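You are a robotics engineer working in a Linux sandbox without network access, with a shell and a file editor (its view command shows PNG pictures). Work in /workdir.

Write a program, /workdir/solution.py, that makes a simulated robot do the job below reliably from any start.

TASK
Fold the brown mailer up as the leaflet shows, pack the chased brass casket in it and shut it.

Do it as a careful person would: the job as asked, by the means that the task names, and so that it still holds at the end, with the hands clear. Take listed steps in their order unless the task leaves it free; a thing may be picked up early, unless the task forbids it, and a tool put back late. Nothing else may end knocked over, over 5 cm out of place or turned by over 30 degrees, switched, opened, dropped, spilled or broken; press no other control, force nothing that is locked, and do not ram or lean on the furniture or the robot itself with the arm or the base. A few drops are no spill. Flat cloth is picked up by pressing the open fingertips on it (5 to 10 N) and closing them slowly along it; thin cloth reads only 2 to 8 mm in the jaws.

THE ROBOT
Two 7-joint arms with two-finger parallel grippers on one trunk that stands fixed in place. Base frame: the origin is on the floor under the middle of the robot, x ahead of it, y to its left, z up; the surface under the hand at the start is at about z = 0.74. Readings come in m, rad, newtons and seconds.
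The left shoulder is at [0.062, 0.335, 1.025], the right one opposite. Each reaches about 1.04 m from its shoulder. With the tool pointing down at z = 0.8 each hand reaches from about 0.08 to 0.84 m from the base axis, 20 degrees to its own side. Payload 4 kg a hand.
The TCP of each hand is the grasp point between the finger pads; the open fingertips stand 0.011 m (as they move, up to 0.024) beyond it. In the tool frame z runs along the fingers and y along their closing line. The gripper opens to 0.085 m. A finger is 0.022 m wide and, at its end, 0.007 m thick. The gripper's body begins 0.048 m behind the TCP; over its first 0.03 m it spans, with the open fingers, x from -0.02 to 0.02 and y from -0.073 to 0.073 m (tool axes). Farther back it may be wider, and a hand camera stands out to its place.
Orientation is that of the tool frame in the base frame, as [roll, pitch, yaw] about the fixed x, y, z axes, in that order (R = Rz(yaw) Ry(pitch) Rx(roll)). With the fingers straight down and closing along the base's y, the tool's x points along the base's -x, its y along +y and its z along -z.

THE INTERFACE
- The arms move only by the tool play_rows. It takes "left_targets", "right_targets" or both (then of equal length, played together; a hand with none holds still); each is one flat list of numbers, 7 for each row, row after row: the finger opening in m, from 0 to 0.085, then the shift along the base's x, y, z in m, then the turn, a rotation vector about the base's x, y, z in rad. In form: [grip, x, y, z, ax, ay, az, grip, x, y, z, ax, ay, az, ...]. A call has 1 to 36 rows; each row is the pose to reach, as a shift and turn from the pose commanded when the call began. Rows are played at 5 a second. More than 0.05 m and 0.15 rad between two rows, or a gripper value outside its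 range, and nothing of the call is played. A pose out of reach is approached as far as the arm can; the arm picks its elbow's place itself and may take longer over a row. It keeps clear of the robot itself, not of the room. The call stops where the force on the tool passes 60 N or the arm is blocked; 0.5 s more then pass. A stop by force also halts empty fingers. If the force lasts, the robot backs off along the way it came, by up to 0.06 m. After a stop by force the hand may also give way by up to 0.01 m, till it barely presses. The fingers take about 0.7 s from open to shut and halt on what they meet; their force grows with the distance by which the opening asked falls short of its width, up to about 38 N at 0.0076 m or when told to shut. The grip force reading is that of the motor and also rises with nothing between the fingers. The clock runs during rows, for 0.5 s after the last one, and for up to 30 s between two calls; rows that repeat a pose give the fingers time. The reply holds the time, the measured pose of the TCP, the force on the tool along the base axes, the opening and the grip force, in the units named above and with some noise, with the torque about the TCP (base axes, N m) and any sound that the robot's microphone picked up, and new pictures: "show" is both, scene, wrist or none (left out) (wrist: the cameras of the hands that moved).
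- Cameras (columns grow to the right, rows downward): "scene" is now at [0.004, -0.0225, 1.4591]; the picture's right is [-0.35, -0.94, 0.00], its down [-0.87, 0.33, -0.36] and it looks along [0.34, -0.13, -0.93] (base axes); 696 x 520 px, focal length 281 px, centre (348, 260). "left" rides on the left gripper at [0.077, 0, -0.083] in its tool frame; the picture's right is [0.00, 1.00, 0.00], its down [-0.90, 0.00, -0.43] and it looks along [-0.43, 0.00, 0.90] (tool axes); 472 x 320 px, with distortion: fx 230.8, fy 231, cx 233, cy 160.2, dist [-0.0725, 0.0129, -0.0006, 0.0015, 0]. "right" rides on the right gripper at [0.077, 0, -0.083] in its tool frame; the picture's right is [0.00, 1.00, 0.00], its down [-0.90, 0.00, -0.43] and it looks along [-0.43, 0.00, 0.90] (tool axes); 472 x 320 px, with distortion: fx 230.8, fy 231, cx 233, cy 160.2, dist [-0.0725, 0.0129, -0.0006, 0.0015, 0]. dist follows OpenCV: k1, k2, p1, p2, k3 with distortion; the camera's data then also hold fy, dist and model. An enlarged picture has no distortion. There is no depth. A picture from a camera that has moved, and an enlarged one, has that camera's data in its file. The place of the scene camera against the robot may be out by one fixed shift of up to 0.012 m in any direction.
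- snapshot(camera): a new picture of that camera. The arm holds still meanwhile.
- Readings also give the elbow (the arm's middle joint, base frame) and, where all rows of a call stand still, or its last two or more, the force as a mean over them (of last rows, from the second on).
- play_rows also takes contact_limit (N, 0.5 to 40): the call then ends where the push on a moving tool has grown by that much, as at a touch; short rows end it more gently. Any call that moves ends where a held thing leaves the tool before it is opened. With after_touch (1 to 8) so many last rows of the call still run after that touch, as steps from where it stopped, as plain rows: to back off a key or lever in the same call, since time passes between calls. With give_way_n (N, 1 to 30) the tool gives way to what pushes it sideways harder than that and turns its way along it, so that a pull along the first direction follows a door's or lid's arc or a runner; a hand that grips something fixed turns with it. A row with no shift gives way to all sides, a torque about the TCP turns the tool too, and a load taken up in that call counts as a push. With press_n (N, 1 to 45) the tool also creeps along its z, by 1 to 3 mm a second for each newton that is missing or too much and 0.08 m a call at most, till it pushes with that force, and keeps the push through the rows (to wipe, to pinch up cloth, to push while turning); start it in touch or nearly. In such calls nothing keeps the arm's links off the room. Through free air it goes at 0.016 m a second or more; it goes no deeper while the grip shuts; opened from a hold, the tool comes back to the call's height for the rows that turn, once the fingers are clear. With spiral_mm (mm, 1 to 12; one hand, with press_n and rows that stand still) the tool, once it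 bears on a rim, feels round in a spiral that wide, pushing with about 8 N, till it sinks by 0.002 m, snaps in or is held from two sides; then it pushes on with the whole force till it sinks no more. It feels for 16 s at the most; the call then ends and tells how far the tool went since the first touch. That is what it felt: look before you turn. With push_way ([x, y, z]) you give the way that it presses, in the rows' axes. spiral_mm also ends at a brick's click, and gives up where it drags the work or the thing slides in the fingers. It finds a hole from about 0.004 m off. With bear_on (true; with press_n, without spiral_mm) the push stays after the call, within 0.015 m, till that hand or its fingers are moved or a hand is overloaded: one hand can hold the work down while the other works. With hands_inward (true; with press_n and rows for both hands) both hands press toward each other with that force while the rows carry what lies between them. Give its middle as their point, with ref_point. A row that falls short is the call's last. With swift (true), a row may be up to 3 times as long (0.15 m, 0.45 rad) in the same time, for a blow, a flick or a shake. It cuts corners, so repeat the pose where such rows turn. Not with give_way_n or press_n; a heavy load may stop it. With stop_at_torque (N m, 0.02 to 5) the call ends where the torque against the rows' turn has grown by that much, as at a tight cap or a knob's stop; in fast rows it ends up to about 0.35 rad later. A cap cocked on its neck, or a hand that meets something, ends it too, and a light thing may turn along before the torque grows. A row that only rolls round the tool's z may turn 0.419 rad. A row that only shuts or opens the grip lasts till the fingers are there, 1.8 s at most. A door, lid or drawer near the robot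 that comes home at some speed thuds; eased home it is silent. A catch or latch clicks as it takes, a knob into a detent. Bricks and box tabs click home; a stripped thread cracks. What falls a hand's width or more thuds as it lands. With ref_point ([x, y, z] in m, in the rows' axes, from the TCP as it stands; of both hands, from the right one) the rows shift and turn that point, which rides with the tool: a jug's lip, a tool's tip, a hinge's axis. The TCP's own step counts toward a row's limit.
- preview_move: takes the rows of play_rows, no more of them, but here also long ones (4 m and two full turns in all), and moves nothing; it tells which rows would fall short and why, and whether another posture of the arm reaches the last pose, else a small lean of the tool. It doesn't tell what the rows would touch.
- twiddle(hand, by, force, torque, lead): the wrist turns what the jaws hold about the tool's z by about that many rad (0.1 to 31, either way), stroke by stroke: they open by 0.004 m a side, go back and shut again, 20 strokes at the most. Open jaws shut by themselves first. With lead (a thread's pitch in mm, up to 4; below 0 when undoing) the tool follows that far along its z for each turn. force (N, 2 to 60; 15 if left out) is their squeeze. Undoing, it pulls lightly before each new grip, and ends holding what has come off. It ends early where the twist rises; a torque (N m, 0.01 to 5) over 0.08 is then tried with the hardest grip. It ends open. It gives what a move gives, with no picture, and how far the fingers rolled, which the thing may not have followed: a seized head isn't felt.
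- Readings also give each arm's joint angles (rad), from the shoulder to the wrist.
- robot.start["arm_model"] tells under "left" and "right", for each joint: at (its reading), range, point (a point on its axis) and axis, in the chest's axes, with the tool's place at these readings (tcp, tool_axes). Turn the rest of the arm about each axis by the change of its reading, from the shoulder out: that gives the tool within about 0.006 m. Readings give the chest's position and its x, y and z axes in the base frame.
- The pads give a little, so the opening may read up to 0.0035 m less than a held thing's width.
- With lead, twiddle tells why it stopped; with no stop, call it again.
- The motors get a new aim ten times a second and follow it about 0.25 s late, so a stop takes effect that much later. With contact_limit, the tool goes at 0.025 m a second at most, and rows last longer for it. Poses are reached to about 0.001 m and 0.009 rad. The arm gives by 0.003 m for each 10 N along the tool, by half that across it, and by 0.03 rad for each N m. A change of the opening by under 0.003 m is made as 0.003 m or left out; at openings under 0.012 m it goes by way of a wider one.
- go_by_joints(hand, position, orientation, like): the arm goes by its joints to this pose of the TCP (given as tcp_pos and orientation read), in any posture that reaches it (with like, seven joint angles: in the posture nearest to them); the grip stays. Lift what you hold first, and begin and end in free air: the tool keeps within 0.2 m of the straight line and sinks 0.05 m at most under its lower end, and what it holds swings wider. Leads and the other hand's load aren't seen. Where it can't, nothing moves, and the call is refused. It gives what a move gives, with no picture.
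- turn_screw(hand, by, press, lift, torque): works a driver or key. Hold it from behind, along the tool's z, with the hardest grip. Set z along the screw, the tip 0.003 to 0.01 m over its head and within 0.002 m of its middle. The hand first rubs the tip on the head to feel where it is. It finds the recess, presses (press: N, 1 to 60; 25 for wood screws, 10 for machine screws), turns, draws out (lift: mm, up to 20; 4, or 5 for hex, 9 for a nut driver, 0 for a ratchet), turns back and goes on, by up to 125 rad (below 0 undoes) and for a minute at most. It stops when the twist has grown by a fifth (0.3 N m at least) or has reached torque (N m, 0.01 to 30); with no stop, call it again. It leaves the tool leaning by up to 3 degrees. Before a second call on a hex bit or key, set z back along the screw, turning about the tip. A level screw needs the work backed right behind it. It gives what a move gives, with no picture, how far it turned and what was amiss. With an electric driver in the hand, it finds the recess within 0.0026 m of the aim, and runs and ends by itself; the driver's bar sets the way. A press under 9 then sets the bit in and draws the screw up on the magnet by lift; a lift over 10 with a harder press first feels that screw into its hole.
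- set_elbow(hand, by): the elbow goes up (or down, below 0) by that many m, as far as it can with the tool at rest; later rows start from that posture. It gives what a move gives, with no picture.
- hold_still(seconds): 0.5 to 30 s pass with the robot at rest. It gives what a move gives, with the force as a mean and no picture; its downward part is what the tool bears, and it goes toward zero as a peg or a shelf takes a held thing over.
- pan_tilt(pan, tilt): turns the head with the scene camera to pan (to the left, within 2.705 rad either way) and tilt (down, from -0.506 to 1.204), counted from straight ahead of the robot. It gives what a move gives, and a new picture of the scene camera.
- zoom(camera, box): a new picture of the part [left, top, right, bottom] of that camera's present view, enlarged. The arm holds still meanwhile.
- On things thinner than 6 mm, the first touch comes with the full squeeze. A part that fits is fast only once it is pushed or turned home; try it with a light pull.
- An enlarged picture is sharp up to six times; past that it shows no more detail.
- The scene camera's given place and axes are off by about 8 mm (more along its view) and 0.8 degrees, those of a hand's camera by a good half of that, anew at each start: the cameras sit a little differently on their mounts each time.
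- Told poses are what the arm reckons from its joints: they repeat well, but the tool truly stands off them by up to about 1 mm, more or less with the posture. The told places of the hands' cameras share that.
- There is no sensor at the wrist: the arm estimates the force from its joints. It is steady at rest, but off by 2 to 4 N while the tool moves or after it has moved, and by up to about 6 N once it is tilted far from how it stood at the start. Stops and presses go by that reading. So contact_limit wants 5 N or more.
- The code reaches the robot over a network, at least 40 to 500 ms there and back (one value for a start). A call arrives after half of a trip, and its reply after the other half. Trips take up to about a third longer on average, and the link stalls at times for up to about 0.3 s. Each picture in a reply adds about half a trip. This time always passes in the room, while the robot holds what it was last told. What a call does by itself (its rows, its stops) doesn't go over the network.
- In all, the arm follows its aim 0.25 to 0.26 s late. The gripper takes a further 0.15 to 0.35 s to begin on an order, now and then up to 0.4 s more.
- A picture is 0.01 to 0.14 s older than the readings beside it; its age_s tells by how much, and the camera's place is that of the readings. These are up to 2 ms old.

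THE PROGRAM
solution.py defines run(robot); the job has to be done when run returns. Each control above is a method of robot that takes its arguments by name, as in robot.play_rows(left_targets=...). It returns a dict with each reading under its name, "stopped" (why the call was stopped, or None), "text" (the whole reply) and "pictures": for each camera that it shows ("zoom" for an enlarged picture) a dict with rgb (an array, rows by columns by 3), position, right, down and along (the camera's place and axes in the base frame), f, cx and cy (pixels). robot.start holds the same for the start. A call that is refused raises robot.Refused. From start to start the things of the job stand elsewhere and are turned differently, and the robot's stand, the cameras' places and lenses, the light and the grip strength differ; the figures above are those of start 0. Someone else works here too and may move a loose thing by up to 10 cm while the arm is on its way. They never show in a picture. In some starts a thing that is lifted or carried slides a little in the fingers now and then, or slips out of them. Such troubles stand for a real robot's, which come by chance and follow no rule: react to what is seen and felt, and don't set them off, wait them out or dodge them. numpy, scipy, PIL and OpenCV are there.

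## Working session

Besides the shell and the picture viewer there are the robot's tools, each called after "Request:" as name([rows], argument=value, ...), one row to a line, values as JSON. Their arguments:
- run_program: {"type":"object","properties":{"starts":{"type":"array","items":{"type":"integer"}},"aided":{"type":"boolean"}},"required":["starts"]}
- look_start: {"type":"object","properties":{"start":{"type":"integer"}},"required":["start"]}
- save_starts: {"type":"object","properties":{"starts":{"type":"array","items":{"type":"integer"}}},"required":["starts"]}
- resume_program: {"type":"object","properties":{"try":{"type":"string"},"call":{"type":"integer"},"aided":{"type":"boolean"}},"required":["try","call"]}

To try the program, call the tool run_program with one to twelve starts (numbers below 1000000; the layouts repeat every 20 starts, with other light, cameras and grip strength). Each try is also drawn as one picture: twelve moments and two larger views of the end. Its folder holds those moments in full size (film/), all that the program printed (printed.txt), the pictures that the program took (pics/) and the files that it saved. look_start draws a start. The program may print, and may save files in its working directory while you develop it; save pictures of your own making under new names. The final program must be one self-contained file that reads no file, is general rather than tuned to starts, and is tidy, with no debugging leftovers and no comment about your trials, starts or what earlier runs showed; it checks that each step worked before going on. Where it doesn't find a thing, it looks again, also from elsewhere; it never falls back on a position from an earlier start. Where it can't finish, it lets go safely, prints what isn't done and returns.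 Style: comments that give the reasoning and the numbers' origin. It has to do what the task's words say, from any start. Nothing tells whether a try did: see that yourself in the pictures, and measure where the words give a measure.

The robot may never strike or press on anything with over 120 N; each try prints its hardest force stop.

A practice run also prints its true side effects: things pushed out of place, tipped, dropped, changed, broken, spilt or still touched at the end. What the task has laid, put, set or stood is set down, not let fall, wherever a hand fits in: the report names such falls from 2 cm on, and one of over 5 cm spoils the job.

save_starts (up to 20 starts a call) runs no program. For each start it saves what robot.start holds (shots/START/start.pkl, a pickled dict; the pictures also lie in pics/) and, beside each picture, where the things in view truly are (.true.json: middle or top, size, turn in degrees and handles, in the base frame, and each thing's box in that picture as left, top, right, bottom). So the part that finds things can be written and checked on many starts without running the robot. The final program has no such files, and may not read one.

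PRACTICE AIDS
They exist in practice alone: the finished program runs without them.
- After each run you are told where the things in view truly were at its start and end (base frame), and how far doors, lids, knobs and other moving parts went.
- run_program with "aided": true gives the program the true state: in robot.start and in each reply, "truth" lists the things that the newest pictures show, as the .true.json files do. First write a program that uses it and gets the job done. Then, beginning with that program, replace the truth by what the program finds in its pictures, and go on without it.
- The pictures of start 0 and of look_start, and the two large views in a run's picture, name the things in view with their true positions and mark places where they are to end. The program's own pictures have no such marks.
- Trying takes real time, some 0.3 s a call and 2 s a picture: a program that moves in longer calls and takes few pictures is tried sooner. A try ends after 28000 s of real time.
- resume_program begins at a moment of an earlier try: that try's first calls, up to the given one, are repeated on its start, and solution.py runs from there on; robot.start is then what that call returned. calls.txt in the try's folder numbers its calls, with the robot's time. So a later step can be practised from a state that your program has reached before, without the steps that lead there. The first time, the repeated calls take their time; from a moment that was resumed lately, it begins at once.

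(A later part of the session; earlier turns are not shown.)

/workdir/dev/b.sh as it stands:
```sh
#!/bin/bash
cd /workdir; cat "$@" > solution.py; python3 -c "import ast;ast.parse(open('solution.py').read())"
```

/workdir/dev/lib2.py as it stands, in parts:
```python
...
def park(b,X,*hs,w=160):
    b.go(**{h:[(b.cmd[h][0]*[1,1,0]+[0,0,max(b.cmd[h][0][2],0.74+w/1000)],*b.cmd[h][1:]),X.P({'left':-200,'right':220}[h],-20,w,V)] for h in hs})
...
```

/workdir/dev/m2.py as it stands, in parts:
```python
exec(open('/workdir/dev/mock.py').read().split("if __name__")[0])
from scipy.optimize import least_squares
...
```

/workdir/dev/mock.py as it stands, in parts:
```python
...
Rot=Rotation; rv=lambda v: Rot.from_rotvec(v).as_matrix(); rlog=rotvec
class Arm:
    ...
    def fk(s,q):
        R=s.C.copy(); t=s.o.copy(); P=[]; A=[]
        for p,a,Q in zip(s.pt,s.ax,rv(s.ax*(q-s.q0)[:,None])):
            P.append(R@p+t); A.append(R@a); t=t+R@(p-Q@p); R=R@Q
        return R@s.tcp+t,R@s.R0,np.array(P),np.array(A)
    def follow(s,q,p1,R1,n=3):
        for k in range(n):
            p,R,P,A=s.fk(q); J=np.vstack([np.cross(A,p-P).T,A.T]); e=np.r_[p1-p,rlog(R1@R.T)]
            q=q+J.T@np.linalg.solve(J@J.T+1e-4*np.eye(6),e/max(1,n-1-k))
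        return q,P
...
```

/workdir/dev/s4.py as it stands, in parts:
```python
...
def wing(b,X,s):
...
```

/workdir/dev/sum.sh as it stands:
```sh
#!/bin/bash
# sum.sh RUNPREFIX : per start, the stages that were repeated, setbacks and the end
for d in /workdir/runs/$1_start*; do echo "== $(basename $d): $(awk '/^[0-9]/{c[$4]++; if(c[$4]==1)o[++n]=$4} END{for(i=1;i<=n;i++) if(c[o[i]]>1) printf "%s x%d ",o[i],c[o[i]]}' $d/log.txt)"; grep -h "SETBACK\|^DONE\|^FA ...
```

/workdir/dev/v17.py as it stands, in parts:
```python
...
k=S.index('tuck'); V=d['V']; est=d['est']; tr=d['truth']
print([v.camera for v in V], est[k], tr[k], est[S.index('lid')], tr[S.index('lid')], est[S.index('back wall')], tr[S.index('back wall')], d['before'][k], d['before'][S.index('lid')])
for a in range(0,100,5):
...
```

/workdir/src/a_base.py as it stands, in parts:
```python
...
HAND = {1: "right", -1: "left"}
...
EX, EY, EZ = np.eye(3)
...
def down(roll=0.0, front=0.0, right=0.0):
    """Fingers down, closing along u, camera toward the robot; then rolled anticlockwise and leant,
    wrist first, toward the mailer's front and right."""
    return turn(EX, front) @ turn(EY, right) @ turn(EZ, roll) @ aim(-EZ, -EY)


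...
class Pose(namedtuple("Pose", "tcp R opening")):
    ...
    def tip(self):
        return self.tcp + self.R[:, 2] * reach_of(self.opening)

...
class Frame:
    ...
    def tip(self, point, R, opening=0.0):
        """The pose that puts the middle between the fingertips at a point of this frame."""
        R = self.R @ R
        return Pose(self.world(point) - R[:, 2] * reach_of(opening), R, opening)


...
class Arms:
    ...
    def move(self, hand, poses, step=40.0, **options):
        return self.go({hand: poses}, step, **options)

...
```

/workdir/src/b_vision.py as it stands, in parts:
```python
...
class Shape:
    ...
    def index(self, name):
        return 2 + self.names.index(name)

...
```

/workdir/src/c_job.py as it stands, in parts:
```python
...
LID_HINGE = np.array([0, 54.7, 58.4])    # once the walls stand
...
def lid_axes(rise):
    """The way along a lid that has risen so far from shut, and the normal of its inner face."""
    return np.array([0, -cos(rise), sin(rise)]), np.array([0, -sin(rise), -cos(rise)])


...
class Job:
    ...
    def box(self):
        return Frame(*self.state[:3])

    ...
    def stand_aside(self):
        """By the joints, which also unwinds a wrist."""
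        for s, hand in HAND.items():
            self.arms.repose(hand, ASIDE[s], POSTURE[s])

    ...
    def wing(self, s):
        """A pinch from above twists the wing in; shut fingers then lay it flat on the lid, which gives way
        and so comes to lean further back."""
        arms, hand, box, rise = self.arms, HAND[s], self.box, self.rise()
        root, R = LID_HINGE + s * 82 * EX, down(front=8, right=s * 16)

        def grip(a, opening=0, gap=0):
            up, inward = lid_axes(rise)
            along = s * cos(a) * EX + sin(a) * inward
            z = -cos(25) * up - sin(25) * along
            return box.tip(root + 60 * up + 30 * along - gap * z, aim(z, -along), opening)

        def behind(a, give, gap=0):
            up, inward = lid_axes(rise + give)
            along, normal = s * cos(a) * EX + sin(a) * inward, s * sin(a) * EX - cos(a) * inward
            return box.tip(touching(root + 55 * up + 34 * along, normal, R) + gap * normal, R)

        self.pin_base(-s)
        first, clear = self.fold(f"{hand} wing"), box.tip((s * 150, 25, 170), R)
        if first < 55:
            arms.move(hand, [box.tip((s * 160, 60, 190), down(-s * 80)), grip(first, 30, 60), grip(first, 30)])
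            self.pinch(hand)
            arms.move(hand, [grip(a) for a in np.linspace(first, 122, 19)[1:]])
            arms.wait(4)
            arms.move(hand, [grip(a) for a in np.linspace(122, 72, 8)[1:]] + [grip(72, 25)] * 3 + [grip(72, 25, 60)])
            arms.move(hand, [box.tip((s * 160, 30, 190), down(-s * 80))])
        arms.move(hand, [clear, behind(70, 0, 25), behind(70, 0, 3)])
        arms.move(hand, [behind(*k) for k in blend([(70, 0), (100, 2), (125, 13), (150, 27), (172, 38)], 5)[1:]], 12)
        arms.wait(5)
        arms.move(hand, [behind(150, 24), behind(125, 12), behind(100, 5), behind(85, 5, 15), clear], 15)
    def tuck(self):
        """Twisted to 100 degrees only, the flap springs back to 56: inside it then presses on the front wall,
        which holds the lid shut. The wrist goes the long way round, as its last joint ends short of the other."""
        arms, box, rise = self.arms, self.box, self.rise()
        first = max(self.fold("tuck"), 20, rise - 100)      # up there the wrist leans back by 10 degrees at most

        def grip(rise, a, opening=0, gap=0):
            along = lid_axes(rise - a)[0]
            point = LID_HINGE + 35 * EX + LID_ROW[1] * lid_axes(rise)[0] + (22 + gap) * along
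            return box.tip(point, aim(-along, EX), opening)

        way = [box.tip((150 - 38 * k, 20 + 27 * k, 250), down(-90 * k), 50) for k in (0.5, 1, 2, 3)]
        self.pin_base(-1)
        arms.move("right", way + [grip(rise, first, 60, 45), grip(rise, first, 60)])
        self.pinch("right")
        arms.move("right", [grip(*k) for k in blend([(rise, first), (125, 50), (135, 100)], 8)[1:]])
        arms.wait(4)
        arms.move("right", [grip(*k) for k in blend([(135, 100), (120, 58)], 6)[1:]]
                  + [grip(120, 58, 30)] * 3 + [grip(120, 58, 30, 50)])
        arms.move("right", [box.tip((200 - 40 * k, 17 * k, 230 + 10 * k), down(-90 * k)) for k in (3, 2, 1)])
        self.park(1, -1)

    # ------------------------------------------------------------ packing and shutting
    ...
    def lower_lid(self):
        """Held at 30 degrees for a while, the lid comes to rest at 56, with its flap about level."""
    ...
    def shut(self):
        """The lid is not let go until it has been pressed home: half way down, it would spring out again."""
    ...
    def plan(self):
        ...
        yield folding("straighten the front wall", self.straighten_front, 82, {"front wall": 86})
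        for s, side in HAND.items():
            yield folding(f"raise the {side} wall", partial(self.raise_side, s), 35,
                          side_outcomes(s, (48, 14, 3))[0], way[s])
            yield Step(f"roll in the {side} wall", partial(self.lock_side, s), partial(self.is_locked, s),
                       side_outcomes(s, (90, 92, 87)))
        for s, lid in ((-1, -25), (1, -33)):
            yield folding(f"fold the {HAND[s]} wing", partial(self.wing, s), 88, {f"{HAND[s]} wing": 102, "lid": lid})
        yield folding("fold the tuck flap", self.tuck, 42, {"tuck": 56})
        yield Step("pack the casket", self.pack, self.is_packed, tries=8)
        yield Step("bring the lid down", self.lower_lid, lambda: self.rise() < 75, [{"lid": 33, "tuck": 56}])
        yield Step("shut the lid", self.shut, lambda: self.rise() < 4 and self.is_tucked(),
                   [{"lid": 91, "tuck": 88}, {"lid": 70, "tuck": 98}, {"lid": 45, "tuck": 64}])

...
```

```bash
cd /workdir; cat dev/kin.py | head -80; echo ------; cat dev/mock.py | head -90; echo -----; cat dev/v15.py | head -40
```

```text
class Arm:
    def __init__(s,start,h):
        m=start['arm_model'][h]; s.q0=np.array(m['at']); s.lim=np.array(m['range']); s.pt=np.array(m['point']); s.ax=np.array([unit(a) for a in m['axis']])
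        s.tcp=np.array(m['tcp']); s.R0=Rot.from_matrix(np.array(m['tool_axes']).T).as_matrix(); s.o=np.array(start['chest position']); s.C=np.array(start['chest axes']).T
    def fk(s,q):
        R=s.C.copy(); t=s.o.copy(); P=[]; A=[]
        for p,a,d in zip(s.pt,s.ax,q-s.q0):
            P.append(R@p+t); A.append(R@a); Q=rv(a*d); t=t+R@(p-Q@p); R=R@Q
        return R@s.tcp+t,R@s.R0,np.array(P),np.array(A)
    def jac(s,q):
        p,R,P,A=s.fk(q); return p,R,P,np.vstack([np.cross(A,p-P).T,A.T])
    def follow(s,q,p1,R1,n=30):
        q=np.array(q,float)
        for k in range(n):
            p,R,P,J=s.jac(q); e=np.r_[p1-p,rlog(R1@R.T)]
            q=q+J.T@np.linalg.solve(J@J.T+1e-4*np.eye(6),e/max(1,n-5-k))
        return q
    def solve(s,p1,R1,q,side,out=0.0):
        """joint angles for a tool pose with the elbow as high as it goes, `out` m outside of that"""
        from scipy.optimize import least_squares
        def res(x):
            p,R,P,A=s.fk(x); w=unit(P[5]-P[1]); lat=unit(np.cross([0,0,1],w))*side
            return np.r_[(p-p1)*100,rlog(R@R1.T)*30,((P[3]-P[1])@lat-out)*3,(x-q)*0.02]
        r=least_squares(res,np.clip(q,s.lim[:,0]+.11,s.lim[:,1]-.11),bounds=(s.lim[:,0]+.1,s.lim[:,1]-.1))
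        return r.x,np.linalg.norm(r.fun[:6])
def jump(b,h,pose,out=0.0):
    A=b.arm[h]; q0=np.array(b.last[h+'_joint angles']); side=1 if h=='left' else -1
    q,e=A.solve(pose[0],pose[1],q0,side,out)
    r=b.call('go_by_joints',hand=h,position=pose[0].tolist(),orientation=Rot.from_matrix(pose[1]).as_euler('xyz').tolist(),like=q.tolist())
    b.cmd[h][:2]=pose[:2]
    log('jump',h,round(e,3),q.round(2),np.round(b.last[h+'_joint angles'],2),np.round(b.last[h+'_elbow'],2),(b.meas(h)[0]-pose[0]).round(4),extra(r))
------
import sys,json
exec(open('/workdir/dev/vt.py').read())
exec(open('/workdir/src/c_job.py').read())
Rot=Rotation; rv=lambda v: Rot.from_rotvec(v).as_matrix(); rlog=rotvec
class Arm:
    def __init__(s,start,h):
        m=start['arm_model'][h]; s.q0=np.array(m['at']); s.lim=np.array(m['range']); s.pt=np.array(m['point']); s.ax=np.array([unit(a) for a in m['axis']])
        s.tcp=np.array(m['tcp']); s.R0=Rot.from_matrix(np.array(m['tool_axes']).T).as_matrix(); s.o=np.array(start['chest position']); s.C=np.array(start['chest axes']).T
    def fk(s,q):
        R=s.C.copy(); t=s.o.copy(); P=[]; A=[]
        for p,a,Q in zip(s.pt,s.ax,rv(s.ax*(q-s.q0)[:,None])):
            P.append(R@p+t); A.append(R@a); t=t+R@(p-Q@p); R=R@Q
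        return R@s.tcp+t,R@s.R0,np.array(P),np.array(A)
    def follow(s,q,p1,R1,n=3):
        for k in range(n):
            p,R,P,A=s.fk(q); J=np.vstack([np.cross(A,p-P).T,A.T]); e=np.r_[p1-p,rlog(R1@R.T)]
            q=q+J.T@np.linalg.solve(J@J.T+1e-4*np.eye(6),e/max(1,n-1-k))
        return q,P
class Robot:
    class Refused(Exception): pass
    def __init__(s,n):
        s.start=pickle.load(open(f'/workdir/shots/{n}/start.pkl','rb')); s.r=dict(s.start,text='',stopped=None); s.t=0
        s.arm={h:Arm(s.start,h) for h in HAND.values()}; s.q={h:np.array(s.start[h+'_joint angles']) for h in HAND.values()}
        s.p={h:(np.array(s.r[h+'_tcp_pos']),Rot.from_euler('xyz',s.r[h+'_orientation']).as_matrix()) for h in HAND.values()}; s.trace=[]
    def hold_still(s,seconds): s.t+=seconds; return s.r
    def pan_tilt(s,**k): return dict(s.r,pictures=s.start['pictures'])
    def play_rows(s,**k):
        s.r=dict(s.r,stopped=None)
        for h in HAND.values():
            if h+'_targets' not in k: continue
            p0,R0=s.p[h]; rows=np.reshape(k[h+'_targets'],(-1,7)); prev=np.zeros(7)
            for r in rows:
                assert np.linalg.norm(r[1:4]-prev[1:4])<.05 and np.linalg.norm(rlog(rv(r[4:])@rv(prev[4:]).T))<.15; prev=r
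                s.p[h]=(p0+r[1:4],rv(r[4:])@R0); s.q[h],P=s.arm[h].follow(s.q[h],*s.p[h]); s.trace.append((h,s.q[h],P[3],s.p[h]))
            s.r.update({h+'_tcp_pos':s.p[h][0],h+'_orientation':Rot.from_matrix(s.p[h][1]).as_euler('xyz'),h+'_opening':max(r[0],.003),h+'_joint angles':s.q[h],h+'_elbow':P[3]})
        s.t+=len(rows)*.2+.9
        return s.r
class Mock(Job):
    def survey(s):
        d=s.arms.robot.start; v=View('scene',d['pictures']['scene'],arm_spheres(FakeArms(d),'scene'))
        J=json.load(open(f'/workdir/shots/{s.n}/pics/000_scene.true.json')); J=J if isinstance(J,list) else J.get('things',J); T={t['name']:t for t in J}
        s.state[:3]=truepose(T); s.state=refine(S,s.state,[v],np.r_[1e-3,1e-3,1e-3,np.zeros(len(s.state)-3)],{'scene':np.zeros(6)},(25,16,12,8,6,4,3))
        s.eyes.view=lambda c,p: v
        st=s.state.copy(); g=globals(); keep={k:g[k] for k in('search_place','refine')}
        g['search_place']=g['refine']=lambda *a,**k: st.copy()
        try: Job.survey(s)
        finally: g.update(keep)
        s.true_casket=s.casket; g['find_casket0']=g.get('find_casket0',find_casket); s.places=[]
    def fit(s,state,views,slacks):
        s.places.append(state[:3].copy()); return state
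    def pack(s):
        g=globals(); g['find_casket']=lambda *a,**k: s.true_casket
        try: Job.pack(s)
        finally: g['find_casket']=g['find_casket0']
def trial(n,verbose=False):
    R=Robot(n); j=Mock(R); j.n=n; out=[]
    for f,*a in j.steps():
        R.trace=[]; f(*a); name=f.__name__+''.join(map(str,a)); s=''
        for h in HAND.values():
            T=[t for t in R.trace if t[0]==h]
            if not T: continue
            q=np.array([t[1] for t in T]); e=np.array([t[2] for t in T]); lim=R.arm[h].lim
            m=np.minimum(q-lim[:,0],lim[:,1]-q).min(0); y=abs(e[:,1]).max()
            bad=[f'J{i+1}:{x:.2f}' for i,x in enumerate(m) if x<(.25 if verbose else .1)]+([f'ey={y:.2f}'] if y>(.33 if h=='left' else .6) else [])+([f'ez={e[:,2].min():.2f}'] if e[:,2].min()<1.1 else [])
            if bad: s+=f' {h[0]}['+' '.join(bad)+']'
        if s: out.append(name+s)
        if name=='slide': print(n,'strokes',len(j.places),j.state[:3].round(0),'edge',round(j.table.inside(j.box.origin)),'gap',round(j.table.clearance(j.box.world([(u,266,0) for u in range(-70,51,10)]))),'casket',round(j.casket_gap(j.box.world([(-217,v,0) for v in range(-60,180,10)]))),end=' | ')
    print(round(R.t),'s;','; '.join(out),flush=True)
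if __name__=='__main__':
    for n in map(int,sys.argv[1:]): trial(n,len(sys.argv)==2)
-----
import pickle,glob,sys,numpy as np
np.set_printoptions(precision=2,suppress=True,linewidth=200)
for r in sorted(glob.glob('/workdir/runs/05[57]_*')):
    for f in sorted(glob.glob(f'{r}/look*.pkl')):
        d=pickle.load(open(f,'rb'))
        if d['stage']!='pack': continue
        R=max((v['reply'] for v in d['views']),key=lambda R:R['left_elbow'][1]); R0=d['views'][0]['reply']
        print(r[-11:],'park',round(R0['left_elbow'][1],2),'max',round(R['left_elbow'][1],2),np.array(R['left_tcp_pos']),np.array(R['left_joint angles']))
print(np.array(pickle.load(open('/workdir/shots/0/start.pkl','rb'))['arm_model']['left']['range']).T)
```

```bash
cd /workdir; cat > dev/mock2.py <<'E'
src=open('/workdir/dev/mock.py').read()
exec(src[:src.index('class Mock')])
class R2(Robot):
    def setq(s,h,q):
        s.q[h]=np.array(q,float); p,R,P,A=s.arm[h].fk(s.q[h]); s.p[h]=(p,R)
        s.r.update({h+'_tcp_pos':p,h+'_orientation':Rot.from_matrix(R).as_euler('xyz'),h+'_opening':.003,h+'_joint angles':s.q[h],h+'_elbow':P[3]})
    def go_by_joints(s,hand,position,orientation,like):
        q,_=s.arm[hand].follow(np.array(like),np.array(position),Rot.from_euler('xyz',orientation).as_matrix(),12); s.setq(hand,q); return s.r
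class M(Job):
    def look(s,*o):
        s.park(*(k for k in HAND if k not in s.pins))
        for n,a in (o[0] if o else {}).items(): s.state[s.shape.index(n)]=a
def margins(R):
    s=''
    for h in HAND.values():
        T=[t for t in R.trace if t[0]==h]
        if not T: continue
        q=np.array([t[1] for t in T]); e=np.array([t[2] for t in T]); lim=R.arm[h].lim
        m=np.minimum(q-lim[:,0],lim[:,1]-q)
        bad=[f'J{i+1}:{m[:,i].min():.2f}@{m[:,i].argmin()}' for i in range(7) if m[:,i].min()<.2]+([f'ey={e[:,1].max():.2f}'] if h=='left' and e[:,1].max()>.33 else [])
        if bad: s+=f' {h[0]}['+' '.join(bad)+']'
    return s
def trial(place,reset=False,lid=(-16,-30,-38,-30)):
    R=R2(0); R.setq('left',[0.23,0.49,-0.36,1.72,0.05,0.89,2.13]); R.setq('right',[-0.26,0.84,-0.75,2.0,0.82,0.45,2.31]); R.start=R.r
    j=M(R); j.state[:3]=place; I=j.shape.index; j.state[I('back wall')]=91; out=[]
    if reset: j.stand_aside(); j.park(1,-1)
    for name,act,l in (('wing-1',lambda:j.wing(-1),lid[0]),('wing+1',lambda:j.wing(1),lid[1]),('tuck',j.tuck,lid[2])):
        j.state[I('lid')]=l; R.trace=[]; act(); j.look(); out.append(name+margins(R))
    j.state[I('lid')]=lid[3]; j.state[I('tuck')]=54; R.trace=[]; j.lower_lid(); j.look({'lid':33,'tuck':56}); out.append('lower'+margins(R))
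    R.trace=[]; j.shut(); out.append('shut'+margins(R))
    print(place,reset*'R','; '.join(out),flush=True)
if __name__=='__main__':
    for place in ((466,-135,-88),(473,-132,-80),(478,-130,-76),(472,-175,-82),(470,-110,-82),(466,-135,-97)):
        trial(place); trial(place,True)
E
python3 dev/mock2.py 2>&1 | tail -20 | cut -c1-250
```

```text
(466, -135, -88)  wing-1; wing+1 r[J6:0.18@23]; tuck r[J4:0.14@57]; lower; shut
(466, -135, -88) R wing-1; wing+1 r[J6:0.17@23]; tuck r[J4:0.14@57]; lower; shut
(473, -132, -80)  wing-1; wing+1 r[J6:-0.08@22 J7:0.16@117]; tuck r[J4:0.15@57]; lower; shut
(473, -132, -80) R wing-1; wing+1 r[J6:-0.09@22]; tuck r[J4:0.15@57]; lower; shut
(478, -130, -76)  wing-1; wing+1 r[J4:0.20@23 J6:-0.12@23 J7:0.14@118]; tuck r[J4:0.17@57]; lower; shut
(478, -130, -76) R wing-1; wing+1 r[J4:0.19@23 J6:-0.13@23]; tuck r[J4:0.17@57]; lower; shut
(472, -175, -82)  wing-1; wing+1 r[J6:-0.06@22 J7:0.09@80]; tuck r[J4:0.10@57]; lower; shut r[J4:0.18@67 J7:0.19@4]
(472, -175, -82) R wing-1; wing+1 r[J6:-0.07@22]; tuck r[J4:0.10@57]; lower; shut r[J4:0.19@67]
(470, -110, -82)  wing-1; wing+1 r[J6:0.03@22]; tuck r[J4:0.18@57]; lower; shut
(470, -110, -82) R wing-1; wing+1 r[J6:0.02@22]; tuck r[J4:0.18@57]; lower; shut
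(466, -135, -97)  wing-1; wing+1; tuck r[J4:0.17@57]; lower; shut
(466, -135, -97) R wing-1; wing+1; tuck r[J4:0.17@57 J7:0.18@57]; lower; shut
```

```bash
cd /workdir; cat > dev/m4.py <<'E'
exec(open('/workdir/dev/mock2.py').read().split("if __name__")[0].replace("src[:src.index('class Mock')]","src[:src.index('class Mock')]"))
def t(place,s,lid):
    R=R2(0); R.setq('left',[0.23,0.49,-0.36,1.72,0.05,0.89,2.13]); R.setq('right',[-0.26,0.84,-0.75,2.0,0.82,0.45,2.31]); R.start=R.r
    j=M(R); j.state[:3]=place; I=j.shape.index; j.state[I('back wall')]=91; j.state[I('lid')]=lid; j.park(1,-1); R.trace=[]; j.wing(s); j.look(); return margins(R)
for place in ((466,-135,-88),(473,-132,-80),(478,-130,-76),(472,-175,-82),(466,-170,-97)):
    print(place,*[f"| {s} {lid}:{t(place,s,lid)}" for s,lid in ((1,-16),(1,-22),(1,-30),(-1,-16),(-1,-30))])
E
python3 dev/m4.py 2>&1 | tail | cut -c1-280; for f in runs/058_start*/log.txt runs/061*/log.txt; do grep "lock_side-1\|push_back\|straighten\|wing-1" $f | awk '{printf "%s %s; ", $4, $0 ~ /\[/ ? substr($0, index($0,"["), index($0,"]")-index($0,"[")+1) : ""}' | sed -E 's/ +/ /g' | cut -c1-220; echo; done | head -12
```

```text
(466, -135, -88) | 1 -16: r[J7:0.14@68] | 1 -22: r[J7:0.17@106] | 1 -30: r[J6:0.18@12] | -1 -16: | -1 -30:
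(473, -132, -80) | 1 -16: r[J7:0.10@67] | 1 -22: r[J7:0.12@68] | 1 -30: r[J6:-0.08@11 J7:0.15@106] | -1 -16: | -1 -30:
(478, -130, -76) | 1 -16: r[J7:0.06@67] | 1 -22: r[J6:0.16@10 J7:0.09@68] | 1 -30: r[J4:0.20@11 J6:-0.12@11 J7:0.14@69] | -1 -16: | -1 -30:
(472, -175, -82) | 1 -16: r[J7:0.03@67] | 1 -22: r[J7:0.05@68] | 1 -30: r[J6:-0.06@11 J7:0.08@69] | -1 -16: | -1 -30: l[J4:0.06@37 J6:0.03@37]
(466, -170, -97) | 1 -16: r[J7:0.09@69] | 1 -22: r[J7:0.14@70] | 1 -30: r[J7:0.18@108] | -1 -16: | -1 -30: l[J4:-1.71@112 J6:-0.78@112]
push_back [ 455.6 -137.5 -91.7]; straighten_front [ 459.6 -139.9 -91.8]; lock_side-1 [ 462.9 -146. -89.5]; lock_side-1 [ 463. -146. -89.5]; wing-1 [ 464. -145.4 -90.2]; 

push_back [ 456.5 -135.5 -92. ]; straighten_front [ 461.6 -138. -92.1]; lock_side-1 [ 470. -140.3 -87.4]; lock_side-1 [ 470.1 -140.2 -87.4]; wing-1 [ 470.4 -139.7 -87.1]; 

push_back [ 456.6 -132.8 -90.1]; straighten_front [ 460.6 -134.6 -90.2]; lock_side-1 [ 464.2 -136.2 -87.1]; lock_side-1 [ 464.3 -136.1 -87.2]; wing-1 [ 465.1 -135.8 -87. ]; 

push_back [ 455.7 -165.5 -91.6]; straighten_front [ 460.5 -169.2 -91.8]; lock_side-1 [ 473.2 -177.1 -82.8]; lock_side-1 [ 472.3 -177.1 -82.9]; wing-1 [ 472.6 -177.2 -82.7]; 

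push_back [ 453.9 -163.5 -88.4]; straighten_front [ 458.5 -166.7 -88.4]; lock_side-1 [ 467. -168.6 -82.9]; lock_side-1 [ 466.8 -168.7 -83.2]; wing-1 [ 466.9 -168.3 -82.9]; 

push_back [ 454.6 -128.1 -89.8]; straighten_front [ 458.9 -130.2 -89.8]; lock_side-1 [ 464.5 -131.9 -85.4]; lock_side-1 [ 464.6 -131.7 -85.5]; wing-1 [ 464.9 -131.2 -85. ]; 
```

```bash
cd /workdir; cp src/c_job.py dev/c_job_final1.py; python3 - <<'E'
p='src/c_job.py'; s=open(p).read()
def rep(a,b):
    global s
    assert s.count(a)==1,a
    s=s.replace(a,b)
rep('''        root, R = LID_HINGE + s * 82 * EX, down(front=8, right=s * 16)

        def grip(a, opening=0, gap=0):
            up, inward = lid_axes(rise)
''','''        root, R = LID_HINGE + s * 82 * EX, down(front=8, right=s * 16)
        held = min(rise, 111)       # the wrist bends back no further, so the shutting jaws draw the lid up to that
        wide = min(30 + 3.4 * (rise - held), 85)

        def grip(a, opening=0, gap=0):
            up, inward = lid_axes(held)
''')
rep('''            arms.move(hand, [box.tip((s * 160, 60, 190), down(-s * 80)), grip(first, 30, 60), grip(first, 30)])
''','''            arms.move(hand, [box.tip((s * 160, 60, 190), down(-s * 80), wide), grip(first, wide, 60)]
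                      + [grip(first, opening) for opening in np.linspace(wide, 20, 5)])
''')
rep('''        arms.move("right", [box.tip((200 - 40 * k, 17 * k, 230 + 10 * k), down(-90 * k)) for k in (3, 2, 1)])
        self.park(1, -1)
''','''        # From the head, the flap's edge lies before the leaflet's ruling: this hand's camera has to watch it too.
        arms.move("right", [box.tip((80, 50, 260), down(-270)), box.tip((115, 50, 250), down(-175, right=15))])
        self.park(-1)
        self.pins[1] = "watch"
''')
rep('''self.tuck, 42, {"tuck": 56})''','''self.tuck, 42, {"tuck": 54, "lid": -29})''')
open(p,'w').write(s)
E
python3 dev/mock2.py 2>&1 | tail -20 | grep -v " R " | cut -c1-250; dev/b.sh src/a_base.py src/b_vision.py src/c_job.py src/z_dev.py
```

```text
(466, -135, -88)  wing-1; wing+1 r[J7:0.17@121]; tuck r[J4:0.14@57]; lower; shut
(473, -132, -80)  wing-1; wing+1 r[J7:0.12@120]; tuck r[J4:0.16@57]; lower; shut
(478, -130, -76)  wing-1; wing+1 r[J6:0.18@22 J7:0.09@84]; tuck r[J4:0.18@57]; lower; shut
(472, -175, -82)  wing-1; wing+1 r[J7:0.06@83]; tuck r[J4:0.10@57]; lower; shut r[J4:0.18@67 J7:0.18@3]
(470, -110, -82)  wing-1; wing+1 r[J7:0.18@120]; tuck r[J4:0.18@57]; lower; shut
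(466, -135, -97)  wing-1; wing+1; tuck r[J4:0.17@57]; lower; shut
```

Request:
run_program(starts=[118,115,29,30], aided=true)

```text
start 118: the program ran to its end; ended at 722 s after 338 calls; force stops 0; side effects: none; picture: runs/062_start118/film.png
truly, at the start (base frame, m): brown mailer middle [0.434, -0.125, 0.741], turned -94.0 degrees; chased brass casket middle [0.466, 0.178, 0.756], turned 32.0 degrees; brown mailer inside top [0.438, -0.126, 0.743], turned -94.0 degrees; brown mailer left inner wall middle [0.447, 0.059, 0.741], turned to 0.0 degrees (shut 90.0, open 0.0); brown mailer left wall top middle [0.445, 0.028, 0.741], turned to 0.0 degrees (shut 90.0, open 0.0); brown mailer left outer wall middle [0.443, -0.004, 0.741], turned to -0.0 degrees (shut 90.0, open 0.0); brown mailer left back ear middle [0.523, -0.018, 0.741], turned to 0.0 degrees (shut 90.0, open 0.0); brown mailer right inner wall middle [0.422, -0.31, 0.741], turned to 0.0 degrees (shut 90.0, open 0.0); brown mailer right wall top middle [0.424, -0.279, 0.741], turned to 0.0 degrees (shut 90.0, open 0.0); brown mailer right outer wall middle [0.426, -0.247, 0.741], turned to -0.0 degrees (shut 90.0, open 0.0); brown mailer right back ear middle [0.507, -0.244, 0.741], turned to 0.0 degrees (shut 90.0, open 0.0); brown mailer right front ear middle [0.346, -0.233, 0.741], turned to -0.0 degrees (shut 90.0, open 0.0); brown mailer left lid wing middle [0.605, -0.034, 0.741], turned to 0.0 degrees (shut 90.0, open 0.0); brown mailer left front ear middle [0.361, -0.006, 0.741], turned to -0.0 degrees (shut 90.0, open 0.0); brown mailer right lid wing middle [0.591, -0.239, 0.741], turned to 0.0 degrees (shut 90.0, open 0.0); brown mailer back wall middle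 [0.517, -0.131, 0.741], turned to -0.0 degrees (shut 90.0, open 0.0)
truly, at the end (base frame, m): brown mailer middle [0.47, -0.141, 0.741], turned -87.0 degrees; chased brass casket middle [0.463, -0.141, 0.759], turned 92.0 degrees; brown mailer inside top [0.474, -0.14, 0.743], turned -87.0 degrees; brown mailer right wall top middle [0.475, -0.231, 0.798], turned to 92.9 degrees (shut 90.0, open 0.0); brown mailer left wall top middle [0.465, -0.051, 0.798], turned to 93.0 degrees (shut 90.0, open 0.0); brown mailer right outer wall middle [0.475, -0.234, 0.77], turned to 89.5 degrees (shut 90.0, open 0.0); brown mailer left outer wall middle [0.465, -0.047, 0.77], turned to 89.5 degrees (shut 90.0, open 0.0); brown mailer right inner wall middle [0.475, -0.227, 0.77], turned to 86.3 degrees (shut 90.0, open 0.0); brown mailer left front ear middle [0.434, -0.052, 0.769], turned to 89.5 degrees (shut 90.0, open 0.0); brown mailer left inner wall middle [0.465, -0.054, 0.77], turned to 86.3 degrees (shut 90.0, open 0.0); brown mailer right lid wing middle [0.475, -0.218, 0.776], turned to 101.5 degrees (shut 90.0, open 0.0); brown mailer left lid wing middle [0.466, -0.063, 0.776], turned to 101.6 degrees (shut 90.0, open 0.0); brown mailer left back ear middle [0.495, -0.049, 0.768], turned to 89.5 degrees (shut 90.0, open 0.0); brown mailer lid middle [0.47, -0.141, 0.796], turned to 91.5 degrees (shut 90.0, open 0.0); brown mailer front wall middle [0.416, -0.144, 0.77], turned to 89.4 degrees (shut 90.0, open 0.0); brown mailer tuck flap middle [0.419, -0.144, 0.769], turned to 88.0 degrees (shut 90.0, open 0.0)
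truly, parts that move: brown mailer left inner wall turns from 90 (shut) to 0 (open) degrees: 0 at the start, -1.6 to 109.6 on the way, 86.3 at the end; brown mailer left wall top turns from 90 (shut) to 0 (open) degrees: 0 at the start, 0 to 99.4 on the way, 93 at the end; brown mailer left outer wall turns from 90 (shut) to 0 (open) degrees: -0 at the start, -0 to 90.5 on the way, 89.5 at the end; brown mailer left back ear turns from 90 (shut) to 0 (open) degrees: 0 at the start, -18.9 to 140.5 on the way, 89.5 at the end; brown mailer right inner wall turns from 90 (shut) to 0 (open) degrees: 0 at the start, -1.6 to 109.1 on the way, 86.3 at the end; brown mailer right wall top turns from 90 (shut) to 0 (open) degrees: 0 at the start, 0 to 98.6 on the way, 92.9 at the end; brown mailer right outer wall turns from 90 (shut) to 0 (open) degrees: -0 at the start, -0 to 90.4 on the way, 89.5 at the end; brown mailer right back ear turns from 90 (shut) to 0 (open) degrees: 0 at the start, -18.9 to 142 on the way, 89.5 at the end

start 115: the program ran to its end; ended at 744 s after 340 calls; force stops 0; side effects: none; picture: runs/062_start115/film.png
truly, at the start (base frame, m): brown mailer middle [0.328, -0.224, 0.741], turned -61.0 degrees; chased brass casket middle [0.402, 0.182, 0.756], turned 173.0 degrees; brown mailer inside top [0.332, -0.222, 0.743], turned -61.0 degrees; brown mailer left lid wing middle [0.422, -0.054, 0.741], turned to 0.0 degrees (shut 90.0, open 0.0); brown mailer left back ear middle [0.344, -0.085, 0.741], turned to 0.0 degrees (shut 90.0, open 0.0); brown mailer left wall top middle [0.253, -0.089, 0.741], turned to 0.0 degrees (shut 90.0, open 0.0); brown mailer left inner wall middle [0.238, -0.062, 0.741],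 turned to 0.0 degrees (shut 90.0, open 0.0); brown mailer left outer wall middle [0.269, -0.117, 0.741], turned to -0.0 degrees (shut 90.0, open 0.0); brown mailer lid middle [0.471, -0.144, 0.741], turned to -0.0 degrees (shut 90.0, open 0.0); brown mailer back wall middle [0.4, -0.184, 0.741], turned to -0.0 degrees (shut 90.0, open 0.0); brown mailer tuck flap middle [0.538, -0.107, 0.741], turned to -0.0 degrees (shut 90.0, open 0.0); brown mailer right inner wall middle [0.418, -0.386, 0.741], turned to 0.0 degrees (shut 90.0, open 0.0); brown mailer right wall top middle [0.403, -0.358, 0.741], turned to 0.0 degrees (shut 90.0, open 0.0); brown mailer left front ear middle [0.202, -0.164, 0.741], turned to -0.0 degrees (shut 90.0, open 0.0); brown mailer right outer wall middle [0.387, -0.33, 0.741], turned to -0.0 degrees (shut 90.0, open 0.0); brown mailer right back ear middle [0.454, -0.284, 0.741], turned to 0.0 degrees (shut 90.0, open 0.0)
truly, at the end (base frame, m): brown mailer middle [0.477, -0.133, 0.741], turned -81.0 degrees; chased brass casket middle [0.471, -0.133, 0.759], turned 99.0 degrees; brown mailer inside top [0.481, -0.133, 0.743], turned -81.0 degrees; brown mailer right wall top middle [0.491, -0.223, 0.798], turned to 92.9 degrees (shut 90.0, open 0.0); brown mailer left wall top middle [0.463, -0.044, 0.798], turned to 93.7 degrees (shut 90.0, open 0.0); brown mailer right front ear middle [0.461, -0.227, 0.769], turned to 89.5 degrees (shut 90.0, open 0.0); brown mailer right outer wall middle [0.491, -0.226, 0.77], turned to 89.5 degrees (shut 90.0, open 0.0); brown mailer left outer wall middle [0.463, -0.041, 0.77], turned to 89.5 degrees (shut 90.0, open 0.0); brown mailer right inner wall middle [0.49, -0.219, 0.77], turned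 to 86.3 degrees (shut 90.0, open 0.0); brown mailer left back ear middle [0.493, -0.04, 0.768], turned to 89.5 degrees (shut 90.0, open 0.0); brown mailer right lid wing middle [0.49, -0.21, 0.776], turned to 101.6 degrees (shut 90.0, open 0.0); brown mailer left inner wall middle [0.464, -0.048, 0.77], turned to 85.6 degrees (shut 90.0, open 0.0); brown mailer left lid wing middle [0.466, -0.056, 0.776], turned to 101.4 degrees (shut 90.0, open 0.0); brown mailer left front ear middle [0.433, -0.049, 0.769], turned to 89.5 degrees (shut 90.0, open 0.0); brown mailer right back ear middle [0.52, -0.218, 0.768], turned to 89.5 degrees (shut 90.0, open 0.0); brown mailer lid middle [0.478, -0.133, 0.796], turned to 91.5 degrees (shut 90.0, open 0.0)
truly, parts that move: brown mailer left lid wing turns from 90 (shut) to 0 (open) degrees: 0 at the start, -1.1 to 172 on the way, 101.4 at the end; brown mailer left back ear turns from 90 (shut) to 0 (open) degrees: 0 at the start, -19 to 141.1 on the way, 89.5 at the end; brown mailer left wall top turns from 90 (shut) to 0 (open) degrees: 0 at the start, 0 to 99.5 on the way, 93.7 at the end; brown mailer left inner wall turns from 90 (shut) to 0 (open) degrees: 0 at the start, 0 to 108.2 on the way, 85.6 at the end; brown mailer left outer wall turns from 90 (shut) to 0 (open) degrees: -0 at the start, -0 to 90.5 on the way, 89.5 at the end; brown mailer lid turns from 90 (shut) to 0 (open) degrees: -0 at the start, -66.2 to 91.5 on the way, 91.5 at the end; brown mailer back wall turns from 90 (shut) to 0 (open) degrees: -0 at the start, -1 to 143.2 on the way, 91 at the end; brown mailer tuck flap turns from 90 (shut) to 0 (open) degrees: -0 at the start, -0 to 101.2 on the way, 88 at the end

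start 29: the program ran to its end; ended at 903 s after 355 calls; force stops 0; side effects: none; picture: runs/062_start29/film.png
truly, at the start (base frame, m): brown mailer middle [0.422, -0.143, 0.741], turned -120.0 degrees; chased brass casket middle [0.473, 0.155, 0.756], turned 142.0 degrees; brown mailer inside top [0.425, -0.145, 0.743], turned -120.0 degrees; brown mailer right lid wing middle [0.513, -0.314, 0.741], turned to 0.0 degrees (shut 90.0, open 0.0); brown mailer left inner wall middle [0.514, 0.018, 0.741], turned to 0.0 degrees (shut 90.0, open 0.0); brown mailer right back ear middle [0.436, -0.282, 0.741], turned to 0.0 degrees (shut 90.0, open 0.0); brown mailer left wall top middle [0.499, -0.01, 0.741], turned to 0.0 degrees (shut 90.0, open 0.0); brown mailer lid middle [0.564, -0.224, 0.741], turned to -0.0 degrees (shut 90.0, open 0.0); brown mailer tuck flap middle [0.63, -0.263, 0.741], turned to -0.0 degrees (shut 90.0, open 0.0); brown mailer left outer wall middle [0.483, -0.037, 0.741], turned to -0.0 degrees (shut 90.0, open 0.0); brown mailer back wall middle [0.494, -0.184, 0.741], turned to -0.0 degrees (shut 90.0, open 0.0); brown mailer left front ear middle [0.408, -0.004, 0.741], turned to -0.0 degrees (shut 90.0, open 0.0); brown mailer right outer wall middle [0.361, -0.249, 0.741], turned to -0.0 degrees (shut 90.0, open 0.0); brown mailer right wall top middle [0.345, -0.276, 0.741], turned to 0.0 degrees (shut 90.0, open 0.0); brown mailer right inner wall middle [0.33, -0.303, 0.741], turned to 0.0 degrees (shut 90.0, open 0.0); brown mailer left back ear middle [0.549, -0.085, 0.741], turned to 0.0 degrees (shut 90.0, open 0.0)
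truly, at the end (base frame, m): brown mailer middle [0.469, -0.169, 0.741], turned -87.0 degrees; chased brass casket middle [0.461, -0.169, 0.759], turned 92.0 degrees; brown mailer inside top [0.473, -0.169, 0.743], turned -87.0 degrees; brown mailer left wall top middle [0.464, -0.079, 0.798], turned to 93.1 degrees (shut 90.0, open 0.0); brown mailer right wall top middle [0.473, -0.259, 0.798], turned to 93.0 degrees (shut 90.0, open 0.0); brown mailer right outer wall middle [0.473, -0.263, 0.77], turned to 89.5 degrees (shut 90.0, open 0.0); brown mailer left outer wall middle [0.464, -0.076, 0.77], turned to 89.5 degrees (shut 90.0, open 0.0); brown mailer left front ear middle [0.434, -0.081, 0.769], turned to 89.5 degrees (shut 90.0, open 0.0); brown mailer right inner wall middle [0.473, -0.255, 0.77], turned to 86.3 degrees (shut 90.0, open 0.0); brown mailer left inner wall middle [0.465, -0.083, 0.77], turned to 86.1 degrees (shut 90.0, open 0.0); brown mailer right lid wing middle [0.473, -0.247, 0.776], turned to 102.0 degrees (shut 90.0, open 0.0); brown mailer left lid wing middle [0.466, -0.092, 0.776], turned to 102.0 degrees (shut 90.0, open 0.0); brown mailer left back ear middle [0.494, -0.078, 0.768], turned to 89.5 degrees (shut 90.0, open 0.0); brown mailer lid middle [0.469, -0.169, 0.796], turned to 91.5 degrees (shut 90.0, open 0.0); brown mailer front wall middle [0.414, -0.172, 0.77], turned to 89.4 degrees (shut 90.0, open 0.0); brown mailer tuck flap middle [0.417, -0.172, 0.769], turned to 88.0 degrees (shut 90.0, open 0.0)
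truly, parts that move: brown mailer right lid wing turns from 90 (shut) to 0 (open) degrees: 0 at the start, -1.9 to 172 on the way, 102 at the end; brown mailer left inner wall turns from 90 (shut) to 0 (open) degrees: 0 at the start, -1.5 to 109.4 on the way, 86.1 at the end; brown mailer right back ear turns from 90 (shut) to 0 (open) degrees: 0 at the start, -17.4 to 142.9 on the way, 89.5 at the end; brown mailer left wall top turns from 90 (shut) to 0 (open) degrees: 0 at the start, 0 to 99.5 on the way, 93.1 at the end; brown mailer lid turns from 90 (shut) to 0 (open) degrees: -0 at the start, -63 to 91.5 on the way, 91.5 at the end; brown mailer tuck flap turns from 90 (shut) to 0 (open) degrees: -0 at the start, -0 to 103.7 on the way, 88 at the end; brown mailer left outer wall turns from 90 (shut) to 0 (open) degrees: -0 at the start, -0 to 90.5 on the way, 89.5 at the end; brown mailer back wall turns from 90 (shut) to 0 (open) degrees: -0 at the start, -1.1 to 142.5 on the way, 91 at the end

start 30: the program ran to its end; ended at 766 s after 344 calls; force stops 0; side effects: none; picture: runs/062_start30/film.png
truly, at the start (base frame, m): brown mailer middle [0.433, -0.209, 0.741], turned -65.0 degrees; chased brass casket middle [0.509, 0.154, 0.756], turned -97.0 degrees; brown mailer inside top [0.436, -0.207, 0.743], turned -65.0 degrees; brown mailer left inner wall middle [0.354, -0.041, 0.741], turned to 0.0 degrees (shut 90.0, open 0.0); brown mailer left wall top middle [0.367, -0.069, 0.741], turned to 0.0 degrees (shut 90.0, open 0.0); brown mailer left outer wall middle [0.381, -0.098, 0.741], turned to -0.0 degrees (shut 90.0, open 0.0); brown mailer left back ear middle [0.458, -0.071, 0.741], turned to 0.0 degrees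 (shut 90.0, open 0.0); brown mailer right front ear middle [0.408, -0.346, 0.741], turned to -0.0 degrees (shut 90.0, open 0.0); brown mailer left lid wing middle [0.537, -0.046, 0.741], turned to 0.0 degrees (shut 90.0, open 0.0); brown mailer left front ear middle [0.311, -0.14, 0.741], turned to -0.0 degrees (shut 90.0, open 0.0); brown mailer right outer wall middle [0.485, -0.319, 0.741], turned to -0.0 degrees (shut 90.0, open 0.0); brown mailer right wall top middle [0.498, -0.348, 0.741], turned to 0.0 degrees (shut 90.0, open 0.0); brown mailer right inner wall middle [0.511, -0.376, 0.741], turned to 0.0 degrees (shut 90.0, open 0.0); brown mailer front wall middle [0.358, -0.244, 0.741], turned to 0.0 degrees (shut 90.0, open 0.0); brown mailer right back ear middle [0.554, -0.277, 0.741], turned to 0.0 degrees (shut 90.0, open 0.0); brown mailer back wall middle [0.507, -0.173, 0.741], turned to -0.0 degrees (shut 90.0, open 0.0)
truly, at the end (base frame, m): brown mailer middle [0.47, -0.168, 0.741], turned -83.0 degrees; chased brass casket middle [0.463, -0.166, 0.759], turned -84.0 degrees; brown mailer inside top [0.474, -0.167, 0.743], turned -83.0 degrees; brown mailer right wall top middle [0.481, -0.257, 0.798], turned to 93.9 degrees (shut 90.0, open 0.0); brown mailer left wall top middle [0.46, -0.078, 0.798], turned to 93.1 degrees (shut 90.0, open 0.0); brown mailer right front ear middle [0.451, -0.261, 0.769], turned to 89.5 degrees (shut 90.0, open 0.0); brown mailer right outer wall middle [0.481, -0.261, 0.77], turned to 89.5 degrees (shut 90.0, open 0.0); brown mailer left outer wall middle [0.459, -0.075, 0.77], turned to 89.5 degrees (shut 90.0, open 0.0); brown mailer right inner wall middle [0.481, -0.253, 0.77], turned to 85.4 degrees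 (shut 90.0, open 0.0); brown mailer right lid wing middle [0.48, -0.245, 0.776], turned to 101.6 degrees (shut 90.0, open 0.0); brown mailer left inner wall middle [0.46, -0.082, 0.77], turned to 86.2 degrees (shut 90.0, open 0.0); brown mailer left back ear middle [0.489, -0.075, 0.768], turned to 89.5 degrees (shut 90.0, open 0.0); brown mailer left front ear middle [0.429, -0.082, 0.769], turned to 89.5 degrees (shut 90.0, open 0.0); brown mailer left lid wing middle [0.462, -0.09, 0.776], turned to 101.6 degrees (shut 90.0, open 0.0); brown mailer right back ear middle [0.511, -0.254, 0.768], turned to 89.5 degrees (shut 90.0, open 0.0); brown mailer lid middle [0.471, -0.168, 0.796], turned to 91.5 degrees (shut 90.0, open 0.0)
truly, parts that move: brown mailer left inner wall turns from 90 (shut) to 0 (open) degrees: 0 at the start, -0.1 to 107.8 on the way, 86.2 at the end; brown mailer left wall top turns from 90 (shut) to 0 (open) degrees: 0 at the start, 0 to 99.6 on the way, 93.1 at the end; brown mailer left outer wall turns from 90 (shut) to 0 (open) degrees: -0 at the start, -0 to 90.5 on the way, 89.5 at the end; brown mailer left back ear turns from 90 (shut) to 0 (open) degrees: 0 at the start, -19 to 141.1 on the way, 89.5 at the end; brown mailer right front ear turns from 90 (shut) to 0 (open) degrees: -0 at the start, -23.5 to 147.9 on the way, 89.5 at the end; brown mailer left lid wing turns from 90 (shut) to 0 (open) degrees: 0 at the start, -1.5 to 172 on the way, 101.6 at the end; brown mailer left front ear turns from 90 (shut) to 0 (open) degrees: -0 at the start, -23.5 to 145.8 on the way, 89.5 at the end; brown mailer right outer wall turns from 90 (shut) to 0 (open) degrees: -0 at the start, -0 to 90.4 on the way, 89.5 at the end
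```

```bash
cd /workdir; dev/sum.sh 062; grep -h "wing\|tuck\|pack\|lower" runs/062_start*/log.txt | sed -E 's/ +/ /g; s/ [RL](WT|IW|FE|BE)=[-0-9+]*//g' | cut -c1-130 | head -30
```

```text
== 062_start115: survey x2 slide x2 lock_side+1 x3 lock_side-1 x2 shut x2 
DONE 743.9
== 062_start118: survey x2 lock_side+1 x3 lock_side-1 x2 shut x2 
DONE 722.0
== 062_start29: survey x2 slide x3 lock_side+1 x3 lock_side-1 x2 shut x2 
DONE 900.4
== 062_start30: survey x2 slide x2 lock_side+1 x3 lock_side-1 x2 shut x2 
DONE 765.7
21 c254 t548 wing-1 [ 469. -131.2 -82.5] e [1.6 2.2 0.4] L=-29-1 LLW=102-0 k4
22 c273 t599 wing+1 [ 467.6 -132.8 -82.3] e [-0. 1.4 0.6] L=-38-5 RLW=102+3 k4
23 c285 t631 tuck [ 469.5 -130.9 -82. ] e [1.5 1.8 0.6] L=-30-1 TF=52+2 k4
24 c308 t670 pack [ 469.9 -130.2 -82. ] e [0.9 2.2 0.6] k4
25 c317 t688 lower_lid [ 473.5 -131. -81.9] e [1.9 1.6 0.4] L=33-1 TF=53+1 k4
20 c252 t532 wing-1 [ 465.6 -142.6 -88.4] e [ 0.4 -2. 0.1] L=-28+1 ROW=90+9 LLW=102-1 k4
21 c271 t583 wing+1 [ 465.7 -143.3 -88.6] e [ 0.7 -0.9 -0.3] L=-35+0 RLW=102+1 k4
22 c283 t614 tuck [ 464.9 -142. -88.1] e [-0.5 -0.6 -0.3] L=-27+0 TF=53+1 k4
23 c306 t650 pack [ 465.7 -141.9 -88. ] e [ 0.3 -0.6 -0.1] k4
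24 c315 t666 lower_lid [ 468.3 -141.2 -87.5] e [ 0.3 -0.2 0.1] L=32+1 TF=53+3 k4
22 c267 t666 wing-1 [ 464.4 -168.8 -88.7] e [ 1.2 -0.6 0.4] L=-28+1 LLW=102+0 k4
23 c286 t726 wing+1 [ 464.7 -170.1 -88.7] e [ 1.7 -0.1 0.1] L=-36-1 RLW=102+0 k4
24 c298 t762 tuck [ 463.7 -168.7 -88.4] e [ 0. -0.3 0.1] L=-29+2 TF=54-1 k4
25 c323 t812 pack [ 464.6 -168.9 -88.2] e [ 0.9 -0.5 0.3] k4
26 c332 t833 lower_lid [ 467.9 -169.2 -87.8] e [ 1.2 -0.6 0.1] L=31+0 TF=54+1 k4
21 c258 t566 wing-1 [ 464.5 -167. -85. ] e [-1.1 1.4 -0.8] L=-26+2 TF=-0-9 LLW=102+1 k4
22 c277 t619 wing+1 [ 464.8 -168.7 -84.3] e [-0.2 0.3 0.2] L=-34+0 RLW=102-1 k4
23 c289 t653 tuck [ 464.2 -165.7 -84.2] e [-0.8 1.3 -0.3] L=-27-1 TF=53+1 k4
24 c312 t689 pack [ 464.6 -165.8 -84.3] e [-0.4 1.2 -0.4] k4
25 c321 t709 lower_lid [ 466.3 -165.6 -83.7] e [-0.7 1.1 0.1] L=33-1 TF=53+1 k4
```

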